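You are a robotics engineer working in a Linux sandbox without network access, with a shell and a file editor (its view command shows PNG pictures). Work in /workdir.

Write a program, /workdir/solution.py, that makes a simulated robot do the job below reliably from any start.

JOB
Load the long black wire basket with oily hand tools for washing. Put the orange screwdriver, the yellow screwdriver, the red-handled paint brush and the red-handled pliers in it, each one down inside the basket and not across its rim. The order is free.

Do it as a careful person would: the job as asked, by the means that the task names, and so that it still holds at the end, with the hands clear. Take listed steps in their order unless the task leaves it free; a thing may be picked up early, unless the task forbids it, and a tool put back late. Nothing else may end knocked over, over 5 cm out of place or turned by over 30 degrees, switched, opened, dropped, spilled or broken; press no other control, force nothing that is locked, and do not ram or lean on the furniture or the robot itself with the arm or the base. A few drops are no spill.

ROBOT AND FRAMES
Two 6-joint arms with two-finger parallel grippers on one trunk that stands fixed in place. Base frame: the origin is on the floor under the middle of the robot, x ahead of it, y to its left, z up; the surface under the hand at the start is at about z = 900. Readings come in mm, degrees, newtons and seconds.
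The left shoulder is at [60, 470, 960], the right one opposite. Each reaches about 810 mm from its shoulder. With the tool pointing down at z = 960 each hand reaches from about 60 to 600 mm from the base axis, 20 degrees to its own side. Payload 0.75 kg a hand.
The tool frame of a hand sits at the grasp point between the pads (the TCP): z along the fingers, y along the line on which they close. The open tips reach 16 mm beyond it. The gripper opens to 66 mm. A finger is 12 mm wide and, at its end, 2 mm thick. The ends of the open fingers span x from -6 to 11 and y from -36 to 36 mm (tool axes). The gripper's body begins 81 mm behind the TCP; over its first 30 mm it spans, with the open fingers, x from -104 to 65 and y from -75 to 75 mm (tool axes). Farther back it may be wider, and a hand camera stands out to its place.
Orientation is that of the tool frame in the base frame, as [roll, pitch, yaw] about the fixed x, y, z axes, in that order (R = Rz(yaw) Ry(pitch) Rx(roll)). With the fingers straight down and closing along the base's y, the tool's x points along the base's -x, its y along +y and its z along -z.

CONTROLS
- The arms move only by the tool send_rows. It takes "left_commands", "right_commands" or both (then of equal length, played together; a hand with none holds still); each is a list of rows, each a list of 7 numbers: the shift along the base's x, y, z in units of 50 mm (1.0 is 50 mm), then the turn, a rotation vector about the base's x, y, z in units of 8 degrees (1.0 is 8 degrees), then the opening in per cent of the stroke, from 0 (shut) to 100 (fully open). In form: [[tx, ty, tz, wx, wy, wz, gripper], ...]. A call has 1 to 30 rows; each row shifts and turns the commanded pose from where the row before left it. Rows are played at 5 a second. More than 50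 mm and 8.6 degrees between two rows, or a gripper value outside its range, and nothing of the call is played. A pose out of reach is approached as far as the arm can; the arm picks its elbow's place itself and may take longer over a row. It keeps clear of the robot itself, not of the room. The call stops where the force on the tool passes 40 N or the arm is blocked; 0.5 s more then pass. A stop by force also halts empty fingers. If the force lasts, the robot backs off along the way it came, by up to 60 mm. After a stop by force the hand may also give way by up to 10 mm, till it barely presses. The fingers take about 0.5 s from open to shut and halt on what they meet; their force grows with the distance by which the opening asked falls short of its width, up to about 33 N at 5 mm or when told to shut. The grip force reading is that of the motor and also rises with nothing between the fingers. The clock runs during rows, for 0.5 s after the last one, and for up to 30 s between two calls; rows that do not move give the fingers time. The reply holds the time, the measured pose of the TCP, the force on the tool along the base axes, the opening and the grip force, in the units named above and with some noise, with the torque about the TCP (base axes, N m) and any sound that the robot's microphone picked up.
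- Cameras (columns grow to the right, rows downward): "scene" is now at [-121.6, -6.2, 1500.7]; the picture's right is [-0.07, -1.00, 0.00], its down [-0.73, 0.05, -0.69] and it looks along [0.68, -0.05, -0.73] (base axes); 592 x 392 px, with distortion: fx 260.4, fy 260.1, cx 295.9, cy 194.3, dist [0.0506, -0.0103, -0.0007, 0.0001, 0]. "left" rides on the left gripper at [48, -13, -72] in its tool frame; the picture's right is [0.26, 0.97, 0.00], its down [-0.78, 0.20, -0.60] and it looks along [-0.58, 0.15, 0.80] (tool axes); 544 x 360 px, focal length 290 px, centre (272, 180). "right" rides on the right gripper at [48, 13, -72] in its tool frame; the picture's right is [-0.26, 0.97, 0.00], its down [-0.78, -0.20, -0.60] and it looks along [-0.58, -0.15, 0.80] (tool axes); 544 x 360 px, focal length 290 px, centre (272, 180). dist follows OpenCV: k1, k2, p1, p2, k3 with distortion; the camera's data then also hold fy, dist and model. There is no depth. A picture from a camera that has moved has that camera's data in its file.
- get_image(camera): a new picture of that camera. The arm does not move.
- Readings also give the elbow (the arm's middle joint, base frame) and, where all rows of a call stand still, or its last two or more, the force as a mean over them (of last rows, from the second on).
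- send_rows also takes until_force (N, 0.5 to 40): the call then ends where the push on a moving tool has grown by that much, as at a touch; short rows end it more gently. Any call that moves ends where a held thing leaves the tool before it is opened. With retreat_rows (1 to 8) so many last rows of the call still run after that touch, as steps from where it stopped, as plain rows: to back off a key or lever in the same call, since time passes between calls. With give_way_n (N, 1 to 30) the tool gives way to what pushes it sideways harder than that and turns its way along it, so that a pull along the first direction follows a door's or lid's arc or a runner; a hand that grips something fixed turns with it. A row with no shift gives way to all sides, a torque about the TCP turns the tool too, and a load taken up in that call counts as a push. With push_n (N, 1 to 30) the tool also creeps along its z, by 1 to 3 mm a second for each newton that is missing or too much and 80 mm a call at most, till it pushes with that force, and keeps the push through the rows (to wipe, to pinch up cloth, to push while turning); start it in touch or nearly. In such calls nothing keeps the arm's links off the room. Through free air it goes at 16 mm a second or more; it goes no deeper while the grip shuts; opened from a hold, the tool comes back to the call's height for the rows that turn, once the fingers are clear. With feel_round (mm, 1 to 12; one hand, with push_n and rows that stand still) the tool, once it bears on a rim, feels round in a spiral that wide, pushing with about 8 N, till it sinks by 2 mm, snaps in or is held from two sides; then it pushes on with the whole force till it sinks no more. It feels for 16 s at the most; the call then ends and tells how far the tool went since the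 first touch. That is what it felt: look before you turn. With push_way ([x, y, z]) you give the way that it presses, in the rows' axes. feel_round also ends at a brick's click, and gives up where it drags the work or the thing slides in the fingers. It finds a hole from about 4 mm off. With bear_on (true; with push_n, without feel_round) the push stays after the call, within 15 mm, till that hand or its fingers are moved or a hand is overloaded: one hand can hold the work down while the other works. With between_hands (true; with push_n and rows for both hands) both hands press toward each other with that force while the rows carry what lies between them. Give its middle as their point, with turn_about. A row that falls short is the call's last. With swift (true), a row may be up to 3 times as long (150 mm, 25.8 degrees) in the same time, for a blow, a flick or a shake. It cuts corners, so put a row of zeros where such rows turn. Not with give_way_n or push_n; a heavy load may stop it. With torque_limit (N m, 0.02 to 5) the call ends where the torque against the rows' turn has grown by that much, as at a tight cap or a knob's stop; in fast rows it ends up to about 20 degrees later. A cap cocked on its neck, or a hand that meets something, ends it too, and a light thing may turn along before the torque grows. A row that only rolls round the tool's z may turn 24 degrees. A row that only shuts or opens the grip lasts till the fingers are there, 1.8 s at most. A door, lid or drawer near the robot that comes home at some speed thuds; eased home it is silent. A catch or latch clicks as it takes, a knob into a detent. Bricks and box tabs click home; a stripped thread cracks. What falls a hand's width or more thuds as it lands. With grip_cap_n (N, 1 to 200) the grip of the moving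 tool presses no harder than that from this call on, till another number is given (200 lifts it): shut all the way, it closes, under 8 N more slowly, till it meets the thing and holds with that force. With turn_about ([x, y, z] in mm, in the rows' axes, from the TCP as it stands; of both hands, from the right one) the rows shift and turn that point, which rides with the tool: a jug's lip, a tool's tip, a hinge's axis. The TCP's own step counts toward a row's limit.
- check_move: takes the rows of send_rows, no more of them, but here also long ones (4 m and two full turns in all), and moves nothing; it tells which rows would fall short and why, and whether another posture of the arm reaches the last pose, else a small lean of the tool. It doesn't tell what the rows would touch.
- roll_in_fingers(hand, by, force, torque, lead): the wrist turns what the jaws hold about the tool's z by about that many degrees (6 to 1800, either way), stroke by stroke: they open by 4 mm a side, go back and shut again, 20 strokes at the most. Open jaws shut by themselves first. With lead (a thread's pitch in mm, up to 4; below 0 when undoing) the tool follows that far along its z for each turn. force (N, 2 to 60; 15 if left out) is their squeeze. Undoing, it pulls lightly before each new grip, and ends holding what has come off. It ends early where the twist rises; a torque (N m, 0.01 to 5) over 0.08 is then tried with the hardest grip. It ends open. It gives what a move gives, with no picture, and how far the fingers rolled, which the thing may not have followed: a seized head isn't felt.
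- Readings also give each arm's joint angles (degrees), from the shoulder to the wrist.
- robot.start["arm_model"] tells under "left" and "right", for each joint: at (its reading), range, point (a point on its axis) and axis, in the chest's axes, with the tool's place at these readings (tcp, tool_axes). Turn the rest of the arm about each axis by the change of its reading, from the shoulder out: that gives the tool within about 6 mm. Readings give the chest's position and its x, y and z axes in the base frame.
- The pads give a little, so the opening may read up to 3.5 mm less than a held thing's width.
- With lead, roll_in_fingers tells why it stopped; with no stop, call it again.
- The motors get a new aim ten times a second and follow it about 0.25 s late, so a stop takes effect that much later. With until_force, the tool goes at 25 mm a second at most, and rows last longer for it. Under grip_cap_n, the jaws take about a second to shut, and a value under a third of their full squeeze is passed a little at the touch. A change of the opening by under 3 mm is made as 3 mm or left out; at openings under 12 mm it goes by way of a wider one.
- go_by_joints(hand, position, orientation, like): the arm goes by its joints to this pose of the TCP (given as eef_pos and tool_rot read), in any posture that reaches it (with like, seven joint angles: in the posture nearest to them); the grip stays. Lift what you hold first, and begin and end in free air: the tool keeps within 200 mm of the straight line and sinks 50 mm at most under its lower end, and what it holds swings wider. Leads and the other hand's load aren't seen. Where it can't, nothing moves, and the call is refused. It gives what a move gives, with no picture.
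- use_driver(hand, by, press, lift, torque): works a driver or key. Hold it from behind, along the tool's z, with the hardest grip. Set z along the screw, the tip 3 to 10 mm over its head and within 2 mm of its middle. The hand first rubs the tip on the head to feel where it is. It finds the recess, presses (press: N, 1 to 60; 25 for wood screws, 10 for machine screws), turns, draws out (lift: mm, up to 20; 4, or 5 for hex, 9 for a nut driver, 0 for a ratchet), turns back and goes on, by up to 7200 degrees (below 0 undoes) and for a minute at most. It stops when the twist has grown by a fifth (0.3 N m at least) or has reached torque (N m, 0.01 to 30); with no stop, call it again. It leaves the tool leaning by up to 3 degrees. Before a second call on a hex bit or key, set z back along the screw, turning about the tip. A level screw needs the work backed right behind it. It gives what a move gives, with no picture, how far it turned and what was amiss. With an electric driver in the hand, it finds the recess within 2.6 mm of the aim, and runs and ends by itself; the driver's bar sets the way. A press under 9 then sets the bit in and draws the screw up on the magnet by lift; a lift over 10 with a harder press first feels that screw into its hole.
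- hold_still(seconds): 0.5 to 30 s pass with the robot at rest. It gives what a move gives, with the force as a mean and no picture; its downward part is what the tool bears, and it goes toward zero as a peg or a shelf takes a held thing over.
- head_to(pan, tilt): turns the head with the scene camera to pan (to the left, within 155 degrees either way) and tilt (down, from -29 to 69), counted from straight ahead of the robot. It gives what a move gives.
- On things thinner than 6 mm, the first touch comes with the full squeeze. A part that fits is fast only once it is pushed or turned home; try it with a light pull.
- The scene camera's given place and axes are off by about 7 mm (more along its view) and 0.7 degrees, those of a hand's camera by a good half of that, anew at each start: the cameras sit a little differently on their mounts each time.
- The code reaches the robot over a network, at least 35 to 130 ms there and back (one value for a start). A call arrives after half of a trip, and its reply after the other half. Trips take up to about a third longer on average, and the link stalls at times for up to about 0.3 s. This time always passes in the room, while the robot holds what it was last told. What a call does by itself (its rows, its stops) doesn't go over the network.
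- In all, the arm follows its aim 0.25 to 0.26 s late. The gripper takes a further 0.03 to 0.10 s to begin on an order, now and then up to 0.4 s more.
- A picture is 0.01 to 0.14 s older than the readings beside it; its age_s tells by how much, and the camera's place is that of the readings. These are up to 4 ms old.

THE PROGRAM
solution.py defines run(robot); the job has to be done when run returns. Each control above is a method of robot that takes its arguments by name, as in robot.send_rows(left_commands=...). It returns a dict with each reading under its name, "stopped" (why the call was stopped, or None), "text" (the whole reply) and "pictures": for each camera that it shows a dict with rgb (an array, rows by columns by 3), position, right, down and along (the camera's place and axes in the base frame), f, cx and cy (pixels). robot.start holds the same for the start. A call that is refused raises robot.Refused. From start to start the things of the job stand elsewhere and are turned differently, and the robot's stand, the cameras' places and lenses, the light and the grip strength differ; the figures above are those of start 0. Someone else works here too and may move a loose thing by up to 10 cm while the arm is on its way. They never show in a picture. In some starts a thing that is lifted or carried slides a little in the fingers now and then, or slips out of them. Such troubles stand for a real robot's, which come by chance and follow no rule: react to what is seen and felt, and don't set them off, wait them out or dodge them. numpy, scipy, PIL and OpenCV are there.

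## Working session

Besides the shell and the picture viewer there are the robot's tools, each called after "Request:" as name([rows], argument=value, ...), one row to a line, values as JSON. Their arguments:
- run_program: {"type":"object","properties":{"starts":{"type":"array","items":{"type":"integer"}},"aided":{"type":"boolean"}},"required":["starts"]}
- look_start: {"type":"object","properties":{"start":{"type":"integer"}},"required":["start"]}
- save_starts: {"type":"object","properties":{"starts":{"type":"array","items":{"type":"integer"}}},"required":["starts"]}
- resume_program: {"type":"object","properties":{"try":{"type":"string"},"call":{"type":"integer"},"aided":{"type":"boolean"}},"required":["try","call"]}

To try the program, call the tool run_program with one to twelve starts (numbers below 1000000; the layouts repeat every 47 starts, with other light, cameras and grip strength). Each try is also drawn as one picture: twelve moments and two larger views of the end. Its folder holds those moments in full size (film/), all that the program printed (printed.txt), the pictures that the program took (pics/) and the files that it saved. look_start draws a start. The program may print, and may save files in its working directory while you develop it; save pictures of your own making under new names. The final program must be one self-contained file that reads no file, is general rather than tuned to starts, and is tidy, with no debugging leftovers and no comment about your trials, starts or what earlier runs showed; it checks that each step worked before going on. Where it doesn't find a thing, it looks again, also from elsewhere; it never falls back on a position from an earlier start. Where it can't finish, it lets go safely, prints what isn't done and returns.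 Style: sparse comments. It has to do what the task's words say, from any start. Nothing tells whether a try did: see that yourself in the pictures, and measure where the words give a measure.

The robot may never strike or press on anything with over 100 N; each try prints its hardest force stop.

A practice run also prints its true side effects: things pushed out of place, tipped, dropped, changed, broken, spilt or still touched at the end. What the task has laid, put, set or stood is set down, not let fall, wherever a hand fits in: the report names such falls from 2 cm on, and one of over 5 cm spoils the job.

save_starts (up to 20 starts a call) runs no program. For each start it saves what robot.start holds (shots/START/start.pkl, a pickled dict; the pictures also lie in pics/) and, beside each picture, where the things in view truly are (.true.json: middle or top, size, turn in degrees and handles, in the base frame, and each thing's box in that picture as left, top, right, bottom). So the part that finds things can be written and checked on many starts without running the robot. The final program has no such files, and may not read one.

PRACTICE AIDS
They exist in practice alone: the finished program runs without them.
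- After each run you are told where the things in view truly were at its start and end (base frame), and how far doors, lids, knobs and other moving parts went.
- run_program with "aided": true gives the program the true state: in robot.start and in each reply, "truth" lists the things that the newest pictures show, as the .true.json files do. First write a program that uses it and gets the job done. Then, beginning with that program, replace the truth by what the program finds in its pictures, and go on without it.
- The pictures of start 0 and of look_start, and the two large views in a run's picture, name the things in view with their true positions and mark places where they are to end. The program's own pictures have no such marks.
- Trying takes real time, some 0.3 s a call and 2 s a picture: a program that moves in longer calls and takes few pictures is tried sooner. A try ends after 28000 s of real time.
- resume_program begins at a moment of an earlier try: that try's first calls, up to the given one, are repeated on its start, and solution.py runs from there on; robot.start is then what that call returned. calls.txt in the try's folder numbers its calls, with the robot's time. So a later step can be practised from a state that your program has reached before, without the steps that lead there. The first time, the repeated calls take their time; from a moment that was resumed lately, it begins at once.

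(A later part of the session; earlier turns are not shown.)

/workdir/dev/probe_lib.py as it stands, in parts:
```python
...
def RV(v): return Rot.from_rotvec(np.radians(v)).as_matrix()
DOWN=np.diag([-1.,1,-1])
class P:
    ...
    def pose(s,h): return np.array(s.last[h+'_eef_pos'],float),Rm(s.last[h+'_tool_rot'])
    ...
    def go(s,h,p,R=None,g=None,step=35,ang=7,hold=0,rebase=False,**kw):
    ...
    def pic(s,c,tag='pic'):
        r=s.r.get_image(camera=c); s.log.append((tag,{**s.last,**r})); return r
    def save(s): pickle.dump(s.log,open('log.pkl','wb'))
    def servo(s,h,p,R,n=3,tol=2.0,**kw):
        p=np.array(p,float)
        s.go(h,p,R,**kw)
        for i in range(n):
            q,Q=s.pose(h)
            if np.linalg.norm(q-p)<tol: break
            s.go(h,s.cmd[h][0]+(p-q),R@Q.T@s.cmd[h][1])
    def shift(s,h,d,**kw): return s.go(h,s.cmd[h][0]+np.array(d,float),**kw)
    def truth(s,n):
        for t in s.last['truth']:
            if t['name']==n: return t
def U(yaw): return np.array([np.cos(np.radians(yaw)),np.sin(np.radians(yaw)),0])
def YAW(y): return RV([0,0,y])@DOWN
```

Request:
run_program(starts=[0], aided=true)

```text
start 0: the program ran to its end; ended at 49 s after 53 calls; force stops 0; side effects: none; picture: runs/006_start0/film.png
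truly, at the start (base frame, mm): orange screwdriver middle [261.0, 33.0, 920.0], turned 96.0 degrees; mesh basket top [445.0, -80.0, 905.0], turned -90.0 degrees; yellow screwdriver middle [323.0, -393.0, 913.0], turned -100.0 degrees; paint brush middle [426.0, 271.0, 908.0], turned 91.0 degrees; ring pliers middle [599.0, -441.0, 906.0], turned 94.0 degrees; hex key middle [404.0, -434.0, 902.0], turned -175.0 degrees; shift solenoid middle [472.0, -660.0, 1011.0], turned -158.0 degrees; shift solenoid middle [486.0, -692.0, 1011.0], turned -158.0 degrees; shift solenoid middle [496.0, -720.0, 1011.0], turned -158.0 degrees; shift solenoid middle [506.0, -751.0, 1011.0], turned -158.0 degrees; valve body middle [454.0, -775.0, 1010.0], turned -158.0 degrees; clutch drum middle [421.0, -759.0, 940.0], turned -90.0 degrees; pliers handle middle [609.0, -393.0, 906.0], turned to -0.0 degrees (shut 0.0, open 24.0); shift solenoid middle [518.0, -782.0, 1011.0], turned -158.0 degrees; funnel middle [580.0, 240.0, 962.0], turned -90.0 degrees; spacer sleeve middle [609.0, -323.0, 903.0], turned -90.0 degrees
truly, at the end (base frame, mm): orange screwdriver middle [261.0, 33.0, 920.0], turned 96.0 degrees; mesh basket top [445.0, -80.0, 905.0], turned -90.0 degrees; yellow screwdriver middle [447.0, -146.0, 917.0], turned -87.0 degrees; paint brush middle [426.0, 271.0, 908.0], turned 91.0 degrees; ring pliers middle [599.0, -441.0, 906.0], turned 94.0 degrees; funnel middle [580.0, 240.0, 962.0], turned -90.0 degrees; servo cover middle [580.0, 100.0, 906.0], turned -90.0 degrees; hex key middle [404.0, -434.0, 902.0], turned -175.0 degrees; mesh basket middle [445.0, -80.0, 972.0], turned -90.0 degrees; steel parts dish middle [590.0, -30.0, 921.0], turned -90.0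 degrees; shift solenoid middle [472.0, -660.0, 1011.0], turned -158.0 degrees; shift solenoid middle [486.0, -692.0, 1011.0], turned -158.0 degrees; pliers handle middle [609.0, -393.0, 906.0], turned to -0.0 degrees (shut 0.0, open 24.0); shift solenoid middle [496.0, -720.0, 1011.0], turned -158.0 degrees; solenoid tester middle [800.0, 80.0, 959.0], turned -90.0 degrees; shift solenoid middle [506.0, -751.0, 1011.0], turned -158.0 degrees
truly, parts that move: pliers handle turns from 0 (shut) to 24 (open) degrees: -0 at the start, -0 to -0 on the way, -0 at the end; test key slides from 0 (shut) to 2 (open) mm: -0 at the start, -0 to -0 on the way, -0 at the end; tester on key slides from 0 (shut) to 2 (open) mm: -0 at the start, -0 to -0 on the way, -0 at the end; bath heat key slides from 0 (shut) to 2 (open) mm: -0 at the start, -0 to -0 on the way, -0 at the end; bath start key slides from 0 (shut) to 2 (open) mm: -0 at the start, -0 to -0 on the way, -0 at the end
rot [-0.3  0.4 -0.4] F [0.1, -0.3, 5.8] open 46.0 0.1 stop None pics []
left t 39.5 cmd [430.8 213.  958.4] err [-4.1 -2.  -1.2] rot [-0.3  0.6 -0.4] F [-10.6, 6.1, -3.3] open 46.0 0.0 stop None pics []
left t 40.3 cmd [431.2 213.  961.2] err [-4.3 -0.6 -4.1] rot [-0.1  1.  -0.3] F [-4.9, 2.1, -1.0] open 46.0 0.0 stop None pics []
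left t 41.2 cmd [427. 211. 935.] err [-1.8  0.9  4.3] rot [-0.5  0.2  0.2] F [2.8, -2.2, 5.6] open 46.0 0.1 stop None pics []
left t 42.0 cmd [428.9 210.1 930.7] err [-2.8  2.5  1.3] rot [-0.4  0.4  0. ] F [-2.8, 2.3, 2.5] open 46.0 0.1 stop None pics []
left t 42.9 cmd [429.8 208.5 933.7] err [-4.3  4.  -1.9] rot [-0.1  0.7 -0.3] F [-12.8, 10.4, -2.3] open 46.0 0.1 stop None pics []
left t 43.7 cmd [431.4 207.  936.9] err [-4.4  3.5 -3.2] rot [-0.   0.9 -0.1] F [-12.4, 9.9, -3.3] open 46.0 0.1 stop None pics []
left t 45.3 cmd [431.4 207.  906.9] err [-2.5  1.6 23.8] rot [-0.2  0.5 -0.1] F [-5.2, 4.9, -3.7] open 46.0 0.0 stop stopped in row 5 (left hand): the force on the tool changed by as much as was asked; the commanded pose now lies on the row's line, as far along as the tool got pics []
t: 45.3
left_eef_pos: [428.9, 208.6, 930.7]
left_tool_rot: [179.8, 0.1, 91.2]
left_ft_force: [-5.2, 4.9, -3.7]
left_wrist_torque: [-0.28, -0.31, 0.01]
left_opening: 46.0
left_grip_force: 0.0
left_joint angles: [35.3, 21.3, 0.0, 85.7, 0.0, 72.9, -53.5]
left_elbow: [194.1, 375.1, 1217.9]
right_eef_pos: [303.0, -396.7, 1148.1]
right_tool_rot: [-180.0, -0.5, -179.9]
right_ft_force: [1.1, 1.8, 1.6]
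right_wrist_torque: [-0.08, -0.02, -0.05]
right_opening: 29.6
right_grip_force: 0.2
right_joint angles: [16.7, -17.3, 0.0, 91.1, 0.2, 106.7, 16.5]
right_elbow: [29.0, -479.0, 1264.2]
left joints allow a turn about the tool's z of: [120.0, -220.0]
chest position: [0.0, 0.0, 960.0]
chest axes: [[1.0, 0.0, 0.0], [0.0, 1.0, 0.0], [0.0, 0.0, 1.0]]
head pan, tilt: [-4.2, 46.7]
stopped in row 5 (left hand): the force on the tool changed by as much as was asked; the commanded pose now lies on the row's line, as far along as the tool got
left t 47.2 cmd [431.4 207.  906.9] err [-3.7  2.  25.3] rot [ 0.1  0.9 -0.1] F [-1.3, 2.1, 0.0] open 0.0 25.8 stop None pics []
left t 48.5 cmd [ 427.  211. 1000.] err [-0.8 -0.6 10.5] rot [0.9 2.  0. ] F [0.1, 1.2, -7.8] open 0.0 26.1 stop None pics []
{'name': 'paint brush', 'centre': [426.0, 271.0, 908.0], 'size': [220.0, 51.0, 17.0], 'yaw': 91.0, 'tilt': 0, 'foot_top_z': [900.0, 917.0], 'handles': [[427.0, 207.0, 908.0]]}
```

```bash
cd /workdir; head -62 runs/006_start0/printed.txt | cut -c1-220; cat > dev/show.py <<'E'
import sys,glob,cv2,numpy as np,os
run=sys.argv[1]
if not os.path.isdir(run): run=sorted(glob.glob(f'/workdir/runs/{run}*'))[-1]
fs=sorted(f for f in glob.glob(run+'/pics/*.png') if not os.path.basename(f).startswith('000'))
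a=int(sys.argv[2]) if len(sys.argv)>2 else 0; b=int(sys.argv[3]) if len(sys.argv)>3 else a+16
print(len(fs),'pictures')
ims=[]
for f in fs[a:b]:
    im=cv2.imread(f)
    if 'scene' in f: im=im[60:300,120:483]
    im=cv2.resize(im,(476,315),interpolation=cv2.INTER_AREA)
    cv2.putText(im,os.path.basename(f)[:-4],(4,16),0,0.55,(0,255,255),2); ims.append(im)
while len(ims)%4: ims.append(ims[0]*0)
cv2.imwrite('/workdir/pics/z.png',np.vstack([np.hstack(ims[i:i+4]) for i in range(0,len(ims),4)]))
E
python3 dev/show.py 006
```

```text
right t 3.0 cmd [ 330.8 -348.7  980. ] err [ 0.3 -1.5  5.4] rot [ 0.8 -0.1 -0.5] F [2.7, 0.0, 8.1] open 46.0 0.1 stop None pics []
right t 3.8 cmd [ 330.5 -347.2  974.6] err [-0.5 -0.6  4.9] rot [ 0.6 -0.1  0.1] F [1.5, 0.0, 6.8] open 46.0 0.0 stop None pics []
right t 4.9 cmd [ 330.8 -348.7  935. ] err [0.1 0.8 4.8] rot [0.4 0.  0.1] F [1.4, 1.6, 6.9] open 46.0 0.1 stop None pics []
right t 5.8 cmd [ 330.7 -349.5  930.2] err [-0.  1.  5.] rot [0.9 0.  0.1] F [3.1, 1.4, 7.0] open 46.0 0.0 stop None pics []
right t 7.1 cmd [ 330.7 -349.5  926.2] err [-0.1  0.2  3.5] rot [ 0.7 -0.   0.1] F [-0.8, -1.1, 4.4] open 46.0 0.1 stop None pics []
right t 8.3 cmd [ 330.7 -349.5  922.2] err [0.3 0.3 4.6] rot [0.5 0.  0.1] F [2.7, 0.2, 7.1] open 46.0 0.0 stop None pics []
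right t 9.5 cmd [ 330.7 -349.5  918.2] err [-0.4  0.3  4.1] rot [0.5 0.  0.1] F [2.5, -0.4, 6.1] open 46.0 0.1 stop None pics []
right t 10.7 cmd [ 330.7 -349.5  914.2] err [-0.4  0.3  4.6] rot [0.5 0.  0.1] F [2.6, 0.1, 7.3] open 46.0 0.0 stop None pics []
right t 11.9 cmd [ 330.7 -349.5  910.2] err [-0.1  0.2  6.6] rot [ 0.5 -0.1  0.2] F [4.0, 2.7, 17.6] open 46.0 0.6 stop None pics []
right t 13.2 cmd [ 330.7 -349.5  906.2] err [ 0.3  0.1 10.6] rot [ 0.6 -0.3  0.4] F [1.8, -0.7, 29.3] open 46.8 2.4 stop None pics []
right t 14.4 cmd [ 330.7 -349.5  902.2] err [ 0.8 -0.  14.7] rot [ 0.7 -0.5  0.4] F [0.8, -0.7, 37.3] open 47.2 3.8 stop None pics []
right t 15.3 cmd [ 330.7 -349.5  910.2] err [-0.1  0.2  6.9] rot [ 0.7 -0.4  0.4] F [-4.0, -2.7, 14.0] open 46.4 1.2 stop None pics []
right t 17.1 cmd [ 330.7 -349.5  910.2] err [-1.4  0.9  6.2] rot [ 0.8 -0.   0.2] F [-4.2, -0.4, 14.9] open 17.9 32.8 stop None pics []
right t 18.9 cmd [ 330.8 -348.7 1080. ] err [  0.5   0.2 -11.9] rot [-0.  2. -0.] F [0.3, 0.0, -10.0] open 17.9 33.8 stop None pics []
right t 21.2 cmd [ 445. -120. 1075.] err [-0.5 -1.6 -3.4] rot [-0.3  0.9 -0.2] F [-21.5, -18.5, -13.9] open 17.9 33.4 stop None pics []
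right t 22.0 cmd [ 445.5 -118.4 1078.4] err [-0.1 -0.7 -3.5] rot [-0.3  1.1 -0.2] F [-23.9, -20.7, -15.7] open 17.9 32.8 stop None pics []
right t 23.3 cmd [ 445. -120. 1000.] err [-0.5  0.5  2.3] rot [ 0.7  0.4 -0.1] F [5.5, 3.3, 7.2] open 17.6 33.1 stop None pics []
right t 24.2 cmd [ 445.5 -120.5  997.7] err [-0.7  0.8  0.3] rot [ 0.4  0.4 -0.2] F [-3.8, -3.4, 1.2] open 17.6 32.9 stop None pics []
right t 25.0 cmd [ 445.7 -120.8  999.7] err [-1.2  0.7 -2.5] rot [ 0.   0.5 -0.3] F [3.3, 1.8, 5.1] open 17.6 33.0 stop None pics []
right t 25.8 cmd [ 446.2 -120.7 1002.5] err [-2.4  1.  -5.2] rot [-0.3  0.8  0. ] F [-17.2, -16.1, -8.4] open 17.6 33.0 stop None pics []
{'name': 'yellow screwdriver', 'centre': [445.0, -158.0, 1009.0], 'size': [209.0, 20.0, 23.0], 'yaw': -90.0, 'tilt': 21, 'foot_top_z': [962.0, 1057.0]}
right t 27.8 cmd [ 446.2 -120.7 1002.5] err [-1.8  1.5 -5.9] rot [-0.2  0.7  0. ] F [1.9, 2.3, 2.7] open 29.6 0.1 stop None pics []
t: 27.8
left_eef_pos: [300.1, 470.6, 1157.5]
left_tool_rot: [-179.9, -0.6, 180.0]
left_ft_force: [-0.5, -0.6, -0.2]
left_mean force: [-0.3, -0.2, -0.34]
left_wrist_torque: [0.02, -0.09, -0.02]
left_opening: 65.9
left_grip_force: 0.0
left_joint angles: [-0.2, -19.2, 0.0, 90.8, 0.1, 109.0, -0.2]
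left_elbow: [18.0, 470.1, 1263.0]
right_eef_pos: [444.4, -119.2, 996.6]
right_tool_rot: [179.8, -0.2, -89.7]
right_ft_force: [1.9, 2.3, 2.7]
right_mean force: [0.36, 0.66, 1.72]
right_wrist_torque: [-0.08, 0.14, -0.03]
right_opening: 29.6
right_grip_force: 0.1
right_joint angles: [42.4, 35.5, 0.0, 49.4, 0.0, 95.4, -48.0]
right_elbow: [223.9, -320.1, 1170.1]
right joints allow a turn about the tool's z of: [220.0, -120.0]
chest position: [0.0, 0.0, 960.0]
chest axes: [[1.0, 0.0, 0.0], [0.0, 1.0, 0.0], [0.0, 0.0, 1.0]]
head pan, tilt: [-4.2, 46.7]
right t 29.2 cmd [ 445. -160. 1090.] err [  2.3   4.8 -24.4] rot [-1.4  2.2 -0. ] F [-2.2, -1.5, -8.7] open 29.6 0.0 stop None pics []
{'name': 'yellow screwdriver', 'centre': [447.0, -146.0, 917.0], 'size': [209.0, 20.0, 23.0], 'yaw': -87.0, 'tilt': 2, 'foot_top_z': [902.0, 933.0]}
right t 32.5 cmd [ 300. -400. 1150.] err [ 5.2  4.3 -1.1] rot [-0.2  0.1  0.6] F [11.8, 4.3, 8.9] open 29.6 0.0 stop None pics []
left t 35.7 cmd [ 427.  211. 1060.] err [-1.4  2.7 -3.3] rot [-0.2  0.8  0.5] F [-15.2, 11.5, -9.2] open 46.0 0.0 stop None pics []
left t 36.5 cmd [ 428.5  208.3 1063.3] err [-1.2  1.3 -3.9] rot [-0.1  0.7  0.1] F [-15.2, 12.3, -9.7] open 46.0 0.0 stop None pics []
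left t 37.9 cmd [427. 211. 960.] err [-3.  -1.3  3.8] rot [-0.3  0.2 -0.3] F [1.8, -2.5, 5.2] open 46.0 0.0 stop None pics []
left t 38.7 cmd [430.1 212.3 956.2] err [-3.8 -2.   1.6] rot [-0.3  0.4 -0.4] F [0.1, -0.3, 5.8] open 46.0 0.1 stop None pics []
left t 39.5 cmd [430.8 213.  958.4] err [-4.1 -2.  -1.2] rot [-0.3  0.6 -0.4] F [-10.6, 6.1, -3.3] open 46.0 0.0 stop None pics []
left t 40.3 cmd [431.2 213.  961.2] err [-4.3 -0.6 -4.1] rot [-0.1  1.  -0.3] F [-4.9, 2.1, -1.0] open 46.0 0.0 stop None pics []
left t 41.2 cmd [427. 211. 935.] err [-1.8  0.9  4.3] rot [-0.5  0.2  0.2] F [2.8, -2.2, 5.6] open 46.0 0.1 stop None pics []
left t 42.0 cmd [428.9 210.1 930.7] err [-2.8  2.5  1.3] rot [-0.4  0.4  0. ] F [-2.8, 2.3, 2.5] open 46.0 0.1 stop None pics []
left t 42.9 cmd [429.8 208.5 933.7] err [-4.3  4.  -1.9] rot [-0.1  0.7 -0.3] F [-12.8, 10.4, -2.3] open 46.0 0.1 stop None pics []
left t 43.7 cmd [431.4 207.  936.9] err [-4.4  3.5 -3.2] rot [-0.   0.9 -0.1] F [-12.4, 9.9, -3.3] open 46.0 0.1 stop None pics []
left t 45.3 cmd [431.4 207.  906.9] err [-2.5  1.6 23.8] rot [-0.2  0.5 -0.1] F [-5.2, 4.9, -3.7] open 46.0 0.0 stop stopped in row 5 (left hand): the force on the tool changed by as much as was asked; the commanded pose
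t: 45.3
left_eef_pos: [428.9, 208.6, 930.7]
left_tool_rot: [179.8, 0.1, 91.2]
17 pictures
```

View /workdir/pics/z.png

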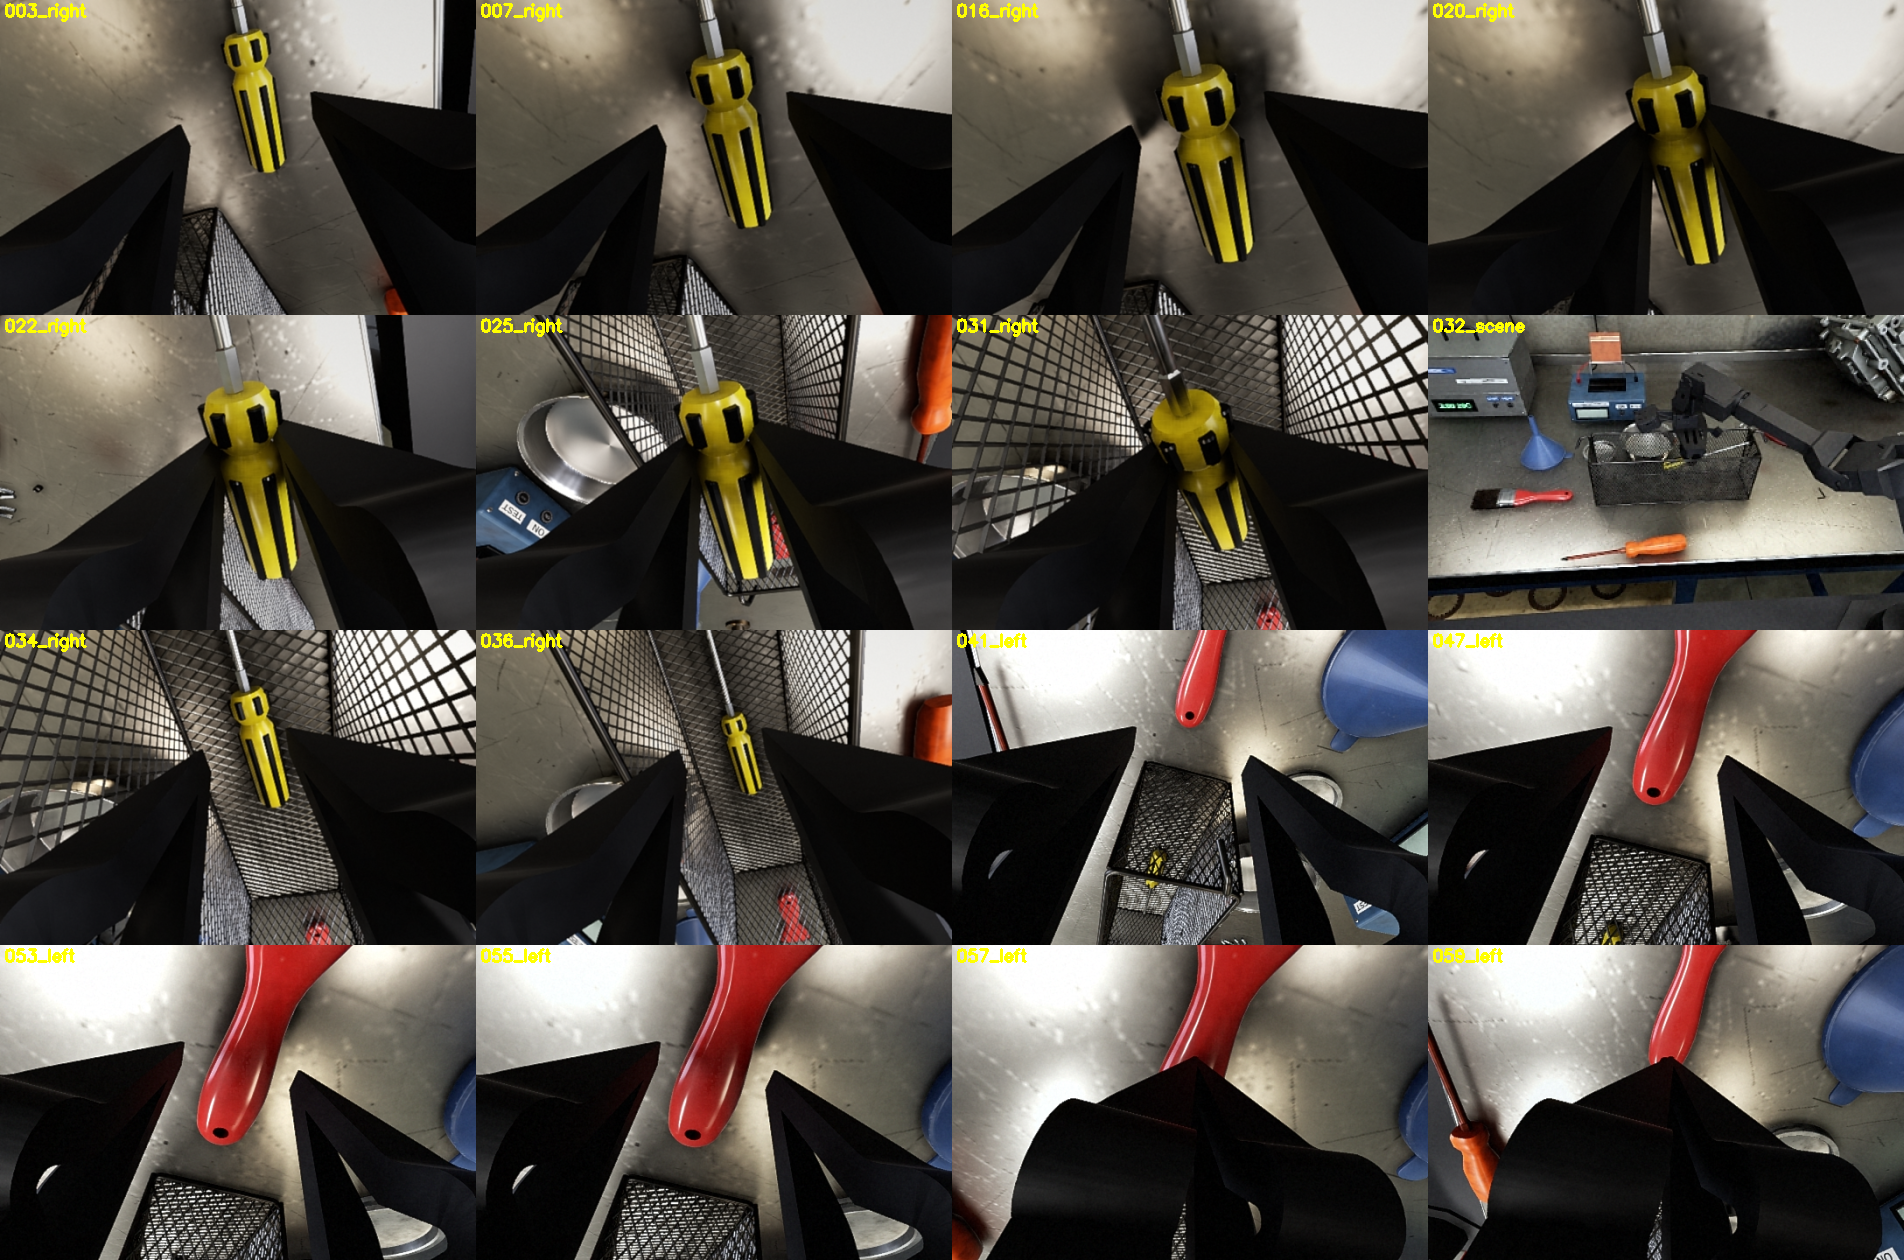

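```bash
cd /workdir; cat >> dev/probe_lib.py <<'E'
def touch(s,h,step=3,n=14):
    z0=s.pose(h)[0][2]; st=0
    for i in range(n):
        s.shift(h,[0,0,-step]); z=s.pose(h)[0][2]
        st=st+1 if z0-z<0.35*step and z<926 else 0
        z0=z
        if st>=1: break
E
cat dev/probe_lib.py > solution.py; cat >> solution.py <<'E'
def run(robot):
    s=P(robot)
    h='right'
    t=s.truth('yellow screwdriver'); c=np.array(t['centre']); g=c-U(t['yaw'])*45
    R=YAW(t['yaw']+180)
    s.go(h,[g[0],g[1],980],R,g=70)
    s.go(h,[g[0],g[1],925],R); touch(s,h)
    s.shift(h,[0,0,3],g=0,hold=4)
    s.go(h,[g[0],g[1],1080])
    s.go(h,[445,-80,1080],RV([20,0,0])@YAW(90))
    s.go(h,[445,-80,1000],RV([0,0,0])@YAW(90)); s.pic(h); print(s.truth('yellow screwdriver'))
    s.shift(h,[0,0,0],g=45,hold=4); print(s.last['text'][-300:]); s.pic(h)
    s.go(h,[445,-120,1100],RV([20,0,0])@YAW(90)); s.pic(h); print(s.truth('yellow screwdriver'))
    s.go(h,[480,-400,1100],DOWN,g=80)
    pv=np.array([558,-446,904.]); u=U(23)
    R=YAW(23)
    for d in (22,8):
        g=pv+u*d
        s.go(h,[g[0],g[1],990],R,g=85); s.pic(h)
        s.servo(h,[g[0],g[1],935],R,n=1); s.pic(h)
        touch(s,h); s.pic(h)
        s.shift(h,[0,0,4],g=0,hold=5); s.pic(h); print(s.truth('ring pliers'),s.truth('pliers handle'))
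        s.shift(h,[0,0,60],hold=4); s.pic(h); print(s.truth('ring pliers'),s.truth('pliers handle'))
        s.shift(h,[0,0,-55],hold=4); 
        s.shift(h,[0,0,0],g=85,hold=4); s.pic(h); print(s.truth('ring pliers'),s.truth('pliers handle'))
    s.go(h,[480,-400,1100])
    s.save()
E
```

```text
(no output)
```

Request:
run_program(starts=[0], aided=true)

```text
start 0: the program ran to its end; ended at 54 s after 54 calls; force stops 0; side effects: none; picture: runs/007_start0/film.png
truly, at the start (base frame, mm): orange screwdriver middle [261.0, 33.0, 920.0], turned 96.0 degrees; mesh basket top [445.0, -80.0, 905.0], turned -90.0 degrees; yellow screwdriver middle [323.0, -393.0, 913.0], turned -100.0 degrees; paint brush middle [426.0, 271.0, 908.0], turned 91.0 degrees; ring pliers middle [599.0, -441.0, 906.0], turned 94.0 degrees; hex key middle [404.0, -434.0, 902.0], turned -175.0 degrees; shift solenoid middle [472.0, -660.0, 1011.0], turned -158.0 degrees; shift solenoid middle [486.0, -692.0, 1011.0], turned -158.0 degrees; shift solenoid middle [496.0, -720.0, 1011.0], turned -158.0 degrees; shift solenoid middle [506.0, -751.0, 1011.0], turned -158.0 degrees; valve body middle [454.0, -775.0, 1010.0], turned -158.0 degrees; clutch drum middle [421.0, -759.0, 940.0], turned -90.0 degrees; pliers handle middle [609.0, -393.0, 906.0], turned to -0.0 degrees (shut 0.0, open 24.0); shift solenoid middle [518.0, -782.0, 1011.0], turned -158.0 degrees; funnel middle [580.0, 240.0, 962.0], turned -90.0 degrees; spacer sleeve middle [609.0, -323.0, 903.0], turned -90.0 degrees
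truly, at the end (base frame, mm): orange screwdriver middle [261.0, 33.0, 920.0], turned 96.0 degrees; mesh basket top [445.0, -80.0, 905.0], turned -90.0 degrees; yellow screwdriver middle [442.0, -134.0, 917.0], turned -92.0 degrees; paint brush middle [426.0, 271.0, 908.0], turned 91.0 degrees; ring pliers middle [621.0, -433.0, 906.0], turned 98.0 degrees; pliers handle middle [628.0, -383.0, 906.0], turned to -0.0 degrees (shut 0.0, open 24.0); spacer sleeve middle [609.0, -323.0, 903.0], turned -90.0 degrees; valve body bolt middle [643.0, -329.0, 904.0], turned 135.0 degrees; valve body bolt middle [654.0, -325.0, 904.0], turned 159.0 degrees; shift solenoid middle [472.0, -660.0, 1011.0], turned -158.0 degrees; valve body bolt middle [672.0, -315.0, 904.0], turned 133.0 degrees; valve body bolt middle [689.0, -313.0, 904.0], turned 130.0 degrees; shift solenoid middle [486.0, -692.0, 1011.0], turned -158.0 degrees; mesh basket middle [445.0, -80.0, 972.0], turned -90.0 degrees; valve body middle [454.0, -775.0, 1010.0], turned -158.0 degrees; clutch drum middle [421.0, -759.0, 940.0], turned -90.0 degrees
truly, parts that move: pliers handle turns from 0 (shut) to 24 (open) degrees: -0 at the start, -0 to 24 on the way, -0 at the end; test key slides from 0 (shut) to 2 (open) mm: -0 at the start, -0 to -0 on the way, -0 at the end; tester on key slides from 0 (shut) to 2 (open) mm: -0 at the start, -0 to -0 on the way, -0 at the end
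0, 904.0], 'now': -0.0, 'shut_open': [0.0, 24.0]}
right t 40.4 cmd [ 565.4 -442.9  990. ] err [ -1.4   3.  -26.5] rot [0.1 2.9 0.2] F [-3.0, 0.7, -8.8] open 55.8 0.0 stop None pics []
right t 41.5 cmd [ 565.4 -442.9  935. ] err [-0.3  2.6 -8.2] rot [0.2 1.2 0.1] F [16.3, 0.7, 3.3] open 55.8 0.0 stop None pics []
right t 42.3 cmd [ 565.6 -445.4  943.2] err [ -1.4   3.9 -19.5] rot [ 0.1  2.1 -0. ] F [26.9, 1.8, 2.0] open 55.8 0.0 stop None pics []
right t 43.2 cmd [ 565.6 -445.4  940.2] err [ -1.3   3.2 -19. ] rot [ 0.1  2.  -0.1] F [26.2, 2.0, 1.3] open 55.8 0.1 stop None pics []
right t 44.0 cmd [ 565.6 -445.4  937.2] err [ -1.9   2.6 -17.9] rot [ 0.1  2.  -0.2] F [25.5, 0.7, 1.3] open 55.8 0.0 stop None pics []
right t 44.9 cmd [ 565.6 -445.4  934.2] err [ -1.1   2.8 -15.4] rot [ 0.1  1.8 -0.2] F [22.2, 2.6, 1.4] open 55.8 0.0 stop None pics []
right t 46.8 cmd [ 565.6 -445.4  938.2] err [ -2.    2.  -20.6] rot [ 0.3  1.9 -0.1] F [8.3, 1.0, -0.2] open 15.2 33.0 stop None pics []
{'name': 'ring pliers', 'centre': [620.0, -429.0, 907.0], 'size': [47.0, 222.0, 15.0], 'yaw': 98.0, 'tilt': 0, 'foot_top_z': [899.0, 914.0]} {'name': 'pliers handle', 'centre': [626.0, -380.0, 906.0], 'moves': 'turns', 'axis': [0.0, 0.0, -1.0], 'pivot': [579.0, -437.0, 905.0], 'now': -0.0, 'shut_open': [0.0, 24.0]}
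right t 48.7 cmd [ 565.6 -445.4  998.2] err [ -1.3   1.3 -27.5] rot [ 0.3  2.9 -0.1] F [-3.7, -0.6, -10.2] open 15.2 33.4 stop None pics []
{'name': 'ring pliers', 'centre': [618.0, -433.0, 942.0], 'size': [47.0, 222.0, 15.0], 'yaw': 98.0, 'tilt': 19, 'foot_top_z': [899.0, 985.0]} {'name': 'pliers handle', 'centre': [624.0, -385.0, 930.0], 'moves': 'turns', 'axis': [-0.27, -0.18, -0.94], 'pivot': [578.0, -439.0, 953.0], 'now': -0.0, 'shut_open': [0.0, 24.0]}
right t 50.6 cmd [ 565.6 -445.4  943.2] err [ -1.2   0.2 -11.9] rot [ 0.4  1.1 -0.2] F [17.2, 0.3, 2.7] open 15.2 33.2 stop None pics []
right t 52.4 cmd [ 565.6 -445.4  943.2] err [ -1.3  -0.1 -12. ] rot [ 0.3  1.1 -0.2] F [12.1, 0.4, 0.4] open 56.2 0.0 stop None pics []
{'name': 'ring pliers', 'centre': [621.0, -433.0, 906.0], 'size': [47.0, 222.0, 15.0], 'yaw': 98.0, 'tilt': 0, 'foot_top_z': [899.0, 914.0]} {'name': 'pliers handle', 'centre': [628.0, -383.0, 906.0], 'moves': 'turns', 'axis': [0.0, 0.0, -1.0], 'pivot': [580.0, -440.0, 904.0], 'now': -0.0, 'shut_open': [0.0, 24.0]}
right t 54.4 cmd [ 480. -400. 1100.] err [  3.8   1.2 -18.2] rot [-0.2  2.  -0.2] F [-2.4, -0.8, -9.5] open 56.2 0.0 stop None pics []
```

```bash
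cd /workdir; head -62 runs/007_start0/printed.txt | cut -c1-380; python3 dev/show.py 007
```

```text
right t 3.0 cmd [ 330.8 -348.7  980. ] err [ 0.3 -1.5  5.4] rot [ 0.8 -0.1 -0.5] F [2.7, 0.0, 8.1] open 46.0 0.1 stop None pics []
right t 4.0 cmd [ 330.8 -348.7  925. ] err [ 1.3 -0.3  4.5] rot [ 0.8 -0.1 -0.3] F [1.8, 0.8, 6.4] open 46.0 0.0 stop None pics []
right t 4.8 cmd [ 330.8 -348.7  922. ] err [1.1 0.2 3.8] rot [ 0.8 -0.1 -0.3] F [2.8, -0.2, 7.3] open 46.0 0.1 stop None pics []
right t 5.7 cmd [ 330.8 -348.7  919. ] err [0.8 0.2 4.4] rot [ 0.8 -0.1 -0.2] F [2.4, -0.7, 7.8] open 46.0 0.0 stop None pics []
right t 6.5 cmd [ 330.8 -348.7  916. ] err [0.9 0.2 4. ] rot [ 0.8 -0.1 -0.2] F [2.6, 1.6, 7.0] open 46.0 0.0 stop None pics []
right t 7.3 cmd [ 330.8 -348.7  913. ] err [0.1 0.2 4.8] rot [ 0.8 -0.1 -0.2] F [2.4, 0.7, 7.5] open 46.0 0.1 stop None pics []
right t 8.1 cmd [ 330.8 -348.7  910. ] err [ 0.3 -0.2  7. ] rot [ 0.8 -0.2 -0. ] F [5.4, 0.7, 18.3] open 46.0 0.3 stop None pics []
right t 9.7 cmd [ 330.8 -348.7  913. ] err [-2.6  0.7  3.5] rot [0.8 0.2 0.2] F [-3.2, -0.9, 10.1] open 17.9 33.3 stop None pics []
right t 11.3 cmd [ 330.8 -348.7 1080. ] err [  1.2  -0.1 -10.9] rot [-0.   1.7  0.3] F [-0.7, 0.2, -8.7] open 17.9 32.8 stop None pics []
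right t 13.8 cmd [ 445.  -80. 1080.] err [-0.3 -3.6 -6. ] rot [-0.6  0.8 -0.1] F [-22.5, -18.4, -14.3] open 17.9 33.8 stop None pics []
right t 15.0 cmd [ 445.  -80. 1000.] err [ 0.  -1.3 -4.5] rot [0.3 0.9 0. ] F [-24.4, -24.4, -11.8] open 17.9 32.9 stop None pics []
{'name': 'yellow screwdriver', 'centre': [443.0, -123.0, 996.0], 'size': [209.0, 20.0, 23.0], 'yaw': -92.0, 'tilt': 7, 'foot_top_z': [971.0, 1021.0]}
right t 16.9 cmd [ 445.  -80. 1000.] err [ 0.4 -1.1 -3.7] rot [-0.1  0.6 -0.1] F [-22.5, -22.1, -9.4] open 30.0 0.1 stop None pics []
ce: 0.1
right_joint angles: [45.1, 46.3, 0.0, 29.9, 0.3, 104.3, -44.7]
right_elbow: [241.9, -287.1, 1123.8]
right joints allow a turn about the tool's z of: [220.0, -130.0]
chest position: [-0.0, 0.0, 959.9]
chest axes: [[1.0, 0.0, 0.0], [0.0, 1.0, 0.0], [0.0, 0.0, 1.0]]
head pan, tilt: [-4.2, 46.7]
right t 18.4 cmd [ 445. -120. 1100.] err [  3.7   3.2 -19.1] rot [-1.4  2.1  0.1] F [24.9, 18.0, 13.2] open 30.0 0.1 stop None pics []
{'name': 'yellow screwdriver', 'centre': [442.0, -134.0, 917.0], 'size': [209.0, 20.0, 23.0], 'yaw': -92.0, 'tilt': 2, 'foot_top_z': [902.0, 933.0]}
right t 21.9 cmd [ 480. -400. 1100.] err [-0.1  2.9 -7.9] rot [0.1 0.9 0.5] F [-12.9, -1.7, -10.6] open 53.0 0.1 stop None pics []
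right t 23.6 cmd [ 578.3 -437.4  990. ] err [-5.3  1.4 -2.7] rot [ 0.1  0.6 -0.3] F [-25.4, -1.1, -6.9] open 55.8 0.2 stop None pics []
right t 24.7 cmd [ 578.3 -437.4  935. ] err [-1.7  1.6  3. ] rot [ 0.2 -0.4 -0.2] F [4.8, 0.5, 6.2] open 55.8 0.1 stop None pics []
right t 25.5 cmd [ 579.9 -439.   932. ] err [-3.7  2.1 -3. ] rot [ 0.2  0.2 -0. ] F [-25.8, -1.3, -4.8] open 55.8 0.0 stop None pics []
right t 26.4 cmd [ 579.9 -439.   929. ] err [-2.9  1.7 -0.1] rot [0.3 0.  0.1] F [-3.4, 0.7, 3.1] open 55.8 0.1 stop None pics []
right t 27.2 cmd [ 579.9 -439.   926. ] err [-1.2  1.7  1.5] rot [ 0.2 -0.3 -0. ] F [6.7, 1.1, 5.5] open 55.8 0.1 stop None pics []
right t 28.1 cmd [ 579.9 -439.   923. ] err [-0.5  1.7  2.3] rot [ 0.3 -0.4 -0. ] F [5.8, 1.0, 6.5] open 55.8 0.1 stop None pics []
right t 28.9 cmd [ 579.9 -439.   920. ] err [-1.3  1.6  1.5] rot [ 0.2 -0.3 -0. ] F [4.1, 1.0, 6.9] open 55.8 0.1 stop None pics []
right t 29.7 cmd [ 579.9 -439.   917. ] err [-0.8  1.7  1.5] rot [ 0.2 -0.3 -0. ] F [5.7, 0.7, 6.7] open 55.8 0.1 stop None pics []
right t 30.5 cmd [ 579.9 -439.   914. ] err [-0.5  1.6  3.1] rot [ 0.3 -0.4  0.1] F [7.0, 1.0, 9.5] open 55.8 0.0 stop None pics []
right t 31.3 cmd [ 579.9 -439.   911. ] err [-0.3  1.5  6. ] rot [ 0.4 -0.7  0.2] F [17.1, 0.2, 17.5] open 56.2 0.1 stop None pics []
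right t 33.3 cmd [ 579.9 -439.   915. ] err [-0.8  3.7  1.6] rot [ 0.5 -0.5 -0.1] F [-15.5, 0.5, 2.1] open 27.3 32.9 stop None pics []
{'name': 'ring pliers', 'centre': [600.0, -429.0, 907.0], 'size': [47.0, 222.0, 15.0], 'yaw': 105.0, 'tilt': 2, 'foot_top_z': [898.0, 916.0]} {'name': 'pliers handle', 'centre': [622.0, -400.0, 906.0], 'moves': 'turns', 'axis': [0.02, -0.02, -1.0], 'pivot': [561.0, -441.0, 905.0], 'now': 24.0, 'shut_open': [0.0, 24.0]}
right t 35.2 cmd [ 579.9 -439.   975. ] err [ -4.    1.3 -15.9] rot [ 0.2  1.9 -0.1] F [-17.0, -0.9, -10.3] open 17.9 32.6 stop None pics []
{'name': 'ring pliers', 'centre': [609.0, -426.0, 937.0], 'size': [47.0, 222.0, 15.0], 'yaw': 109.0, 'tilt': 17, 'foot_top_z': [898.0, 976.0]} {'name': 'pliers handle', 'centre': [627.0, -396.0, 926.0], 'moves': 'turns', 'axis': [-0.21, -0.19, -0.96], 'pivot': [571.0, -440.0, 946.0], 'now': 22.4, 'shut_open': [0.0, 24.0]}
right t 37.2 cmd [ 579.9 -439.   920. ] err [-0.1  1.  -0.2] rot [ 0.3 -0.1 -0.3] F [6.9, 0.1, 7.1] open 17.9 32.9 stop None pics []
right t 39.0 cmd [ 579.9 -439.   920. ] err [-1.1  0.9 -2. ] rot [ 0.2  0.1 -0. ] F [2.9, 0.0, 4.6] open 55.8 0.1 stop None pics []
{'name': 'ring pliers', 'centre': [621.0, -431.0, 906.0], 'size': [47.0, 222.0, 15.0], 'yaw': 100.0, 'tilt': 0, 'foot_top_z': [899.0, 914.0]} {'name': 'pliers handle', 'centre': [625.0, -381.0, 906.0], 'moves': 'turns', 'axis': [0.0, 0.0, -1.0], 'pivot': [581.0, -440.0, 904.0], 'now': -0.0, 'shut_open': [0.0, 24.0]}
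right t 40.4 cmd [ 565.4 -442.9  990. ] err [ -1.4   3.  -26.5] rot [0.1 2.9 0.2] F [-3.0, 0.7, -8.8] open 55.8 0.0 stop None pics []
right t 41.5 cmd [ 565.4 -442.9  935. ] err [-0.3  2.6 -8.2] rot [0.2 1.2 0.1] F [16.3, 0.7, 3.3] open 55.8 0.0 stop None pics []
right t 42.3 cmd [ 565.6 -445.4  943.2] err [ -1.4   3.9 -19.5] rot [ 0.1  2.1 -0. ] F [26.9, 1.8, 2.0] open 55.8 0.0 stop None pics []
right t 43.2 cmd [ 565.6 -445.4  940.2] err [ -1.3   3.2 -19. ] rot [ 0.1  2.  -0.1] F [26.2, 2.0, 1.3] open 55.8 0.1 stop None pics []
right t 44.0 cmd [ 565.6 -445.4  937.2] err [ -1.9   2.6 -17.9] rot [ 0.1  2.  -0.2] F [25.5, 0.7, 1.3] open 55.8 0.0 stop None pics []
right t 44.9 cmd [ 565.6 -445.4  934.2] err [ -1.1   2.8 -15.4] rot [ 0.1  1.8 -0.2] F [22.2, 2.6, 1.4] open 55.8 0.0 stop None pics []
right t 46.8 cmd [ 565.6 -445.4  938.2] err [ -2.    2.  -20.6] rot [ 0.3  1.9 -0.1] F [8.3, 1.0, -0.2] open 15.2 33.0 stop None pics []
{'name': 'ring pliers', 'centre': [620.0, -429.0, 907.0], 'size': [47.0, 222.0, 15.0], 'yaw': 98.0, 'tilt': 0, 'foot_top_z': [899.0, 914.0]} {'name': 'pliers handle', 'centre': [626.0, -380.0, 906.0], 'moves': 'turns', 'axis': [0.0, 0.0, -1.0], 'pivot': [579.0, -437.0, 905.0], 'now': -0.0, 'shut_open': [0.0, 24.0]}
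right t 48.7 cmd [ 565.6 -445.4  998.2] err [ -1.3   1.3 -27.5] rot [ 0.3  2.9 -0.1] F [-3.7, -0.6, -10.2] open 15.2 33.4 stop None pics []
{'name': 'ring pliers', 'centre': [618.0, -433.0, 942.0], 'size': [47.0, 222.0, 15.0], 'yaw': 98.0, 'tilt': 19, 'foot_top_z': [899.0, 985.0]} {'name': 'pliers handle', 'centre': [624.0, -385.0, 930.0], 'moves': 'turns', 'axis': [-0.27, -0.18, -0.94], 'pivot': [578.0, -439.0, 953.0], 'now': -0.0, 'shut_open': [0.0, 24.0]}
right t 50.6 cmd [ 565.6 -445.4  943.2] err [ -1.2   0.2 -11.9] rot [ 0.4  1.1 -0.2] F [17.2, 0.3, 2.7] open 15.2 33.2 stop None pics []
right t 52.4 cmd [ 565.6 -445.4  943.2] err [ -1.3  -0.1 -12. ] rot [ 0.3  1.1 -0.2] F [12.1, 0.4, 0.4] open 56.2 0.0 stop None pics []
{'name': 'ring pliers', 'centre': [621.0, -433.0, 906.0], 'size': [47.0, 222.0, 15.0], 'yaw': 98.0, 'tilt': 0, 'foot_top_z': [899.0, 914.0]} {'name': 'pliers handle', 'centre': [628.0, -383.0, 906.0], 'moves': 'turns', 'axis': [0.0, 0.0, -1.0], 'pivot': [580.0, -440.0, 904.0], 'now': -0.0, 'shut_open': [0.0, 24.0]}
right t 54.4 cmd [ 480. -400. 1100.] err [  3.8   1.2 -18.2] rot [-0.2  2.  -0.2] F [-2.4, -0.8, -9.5] open 56.2 0.0 stop None pics []
15 pictures
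```

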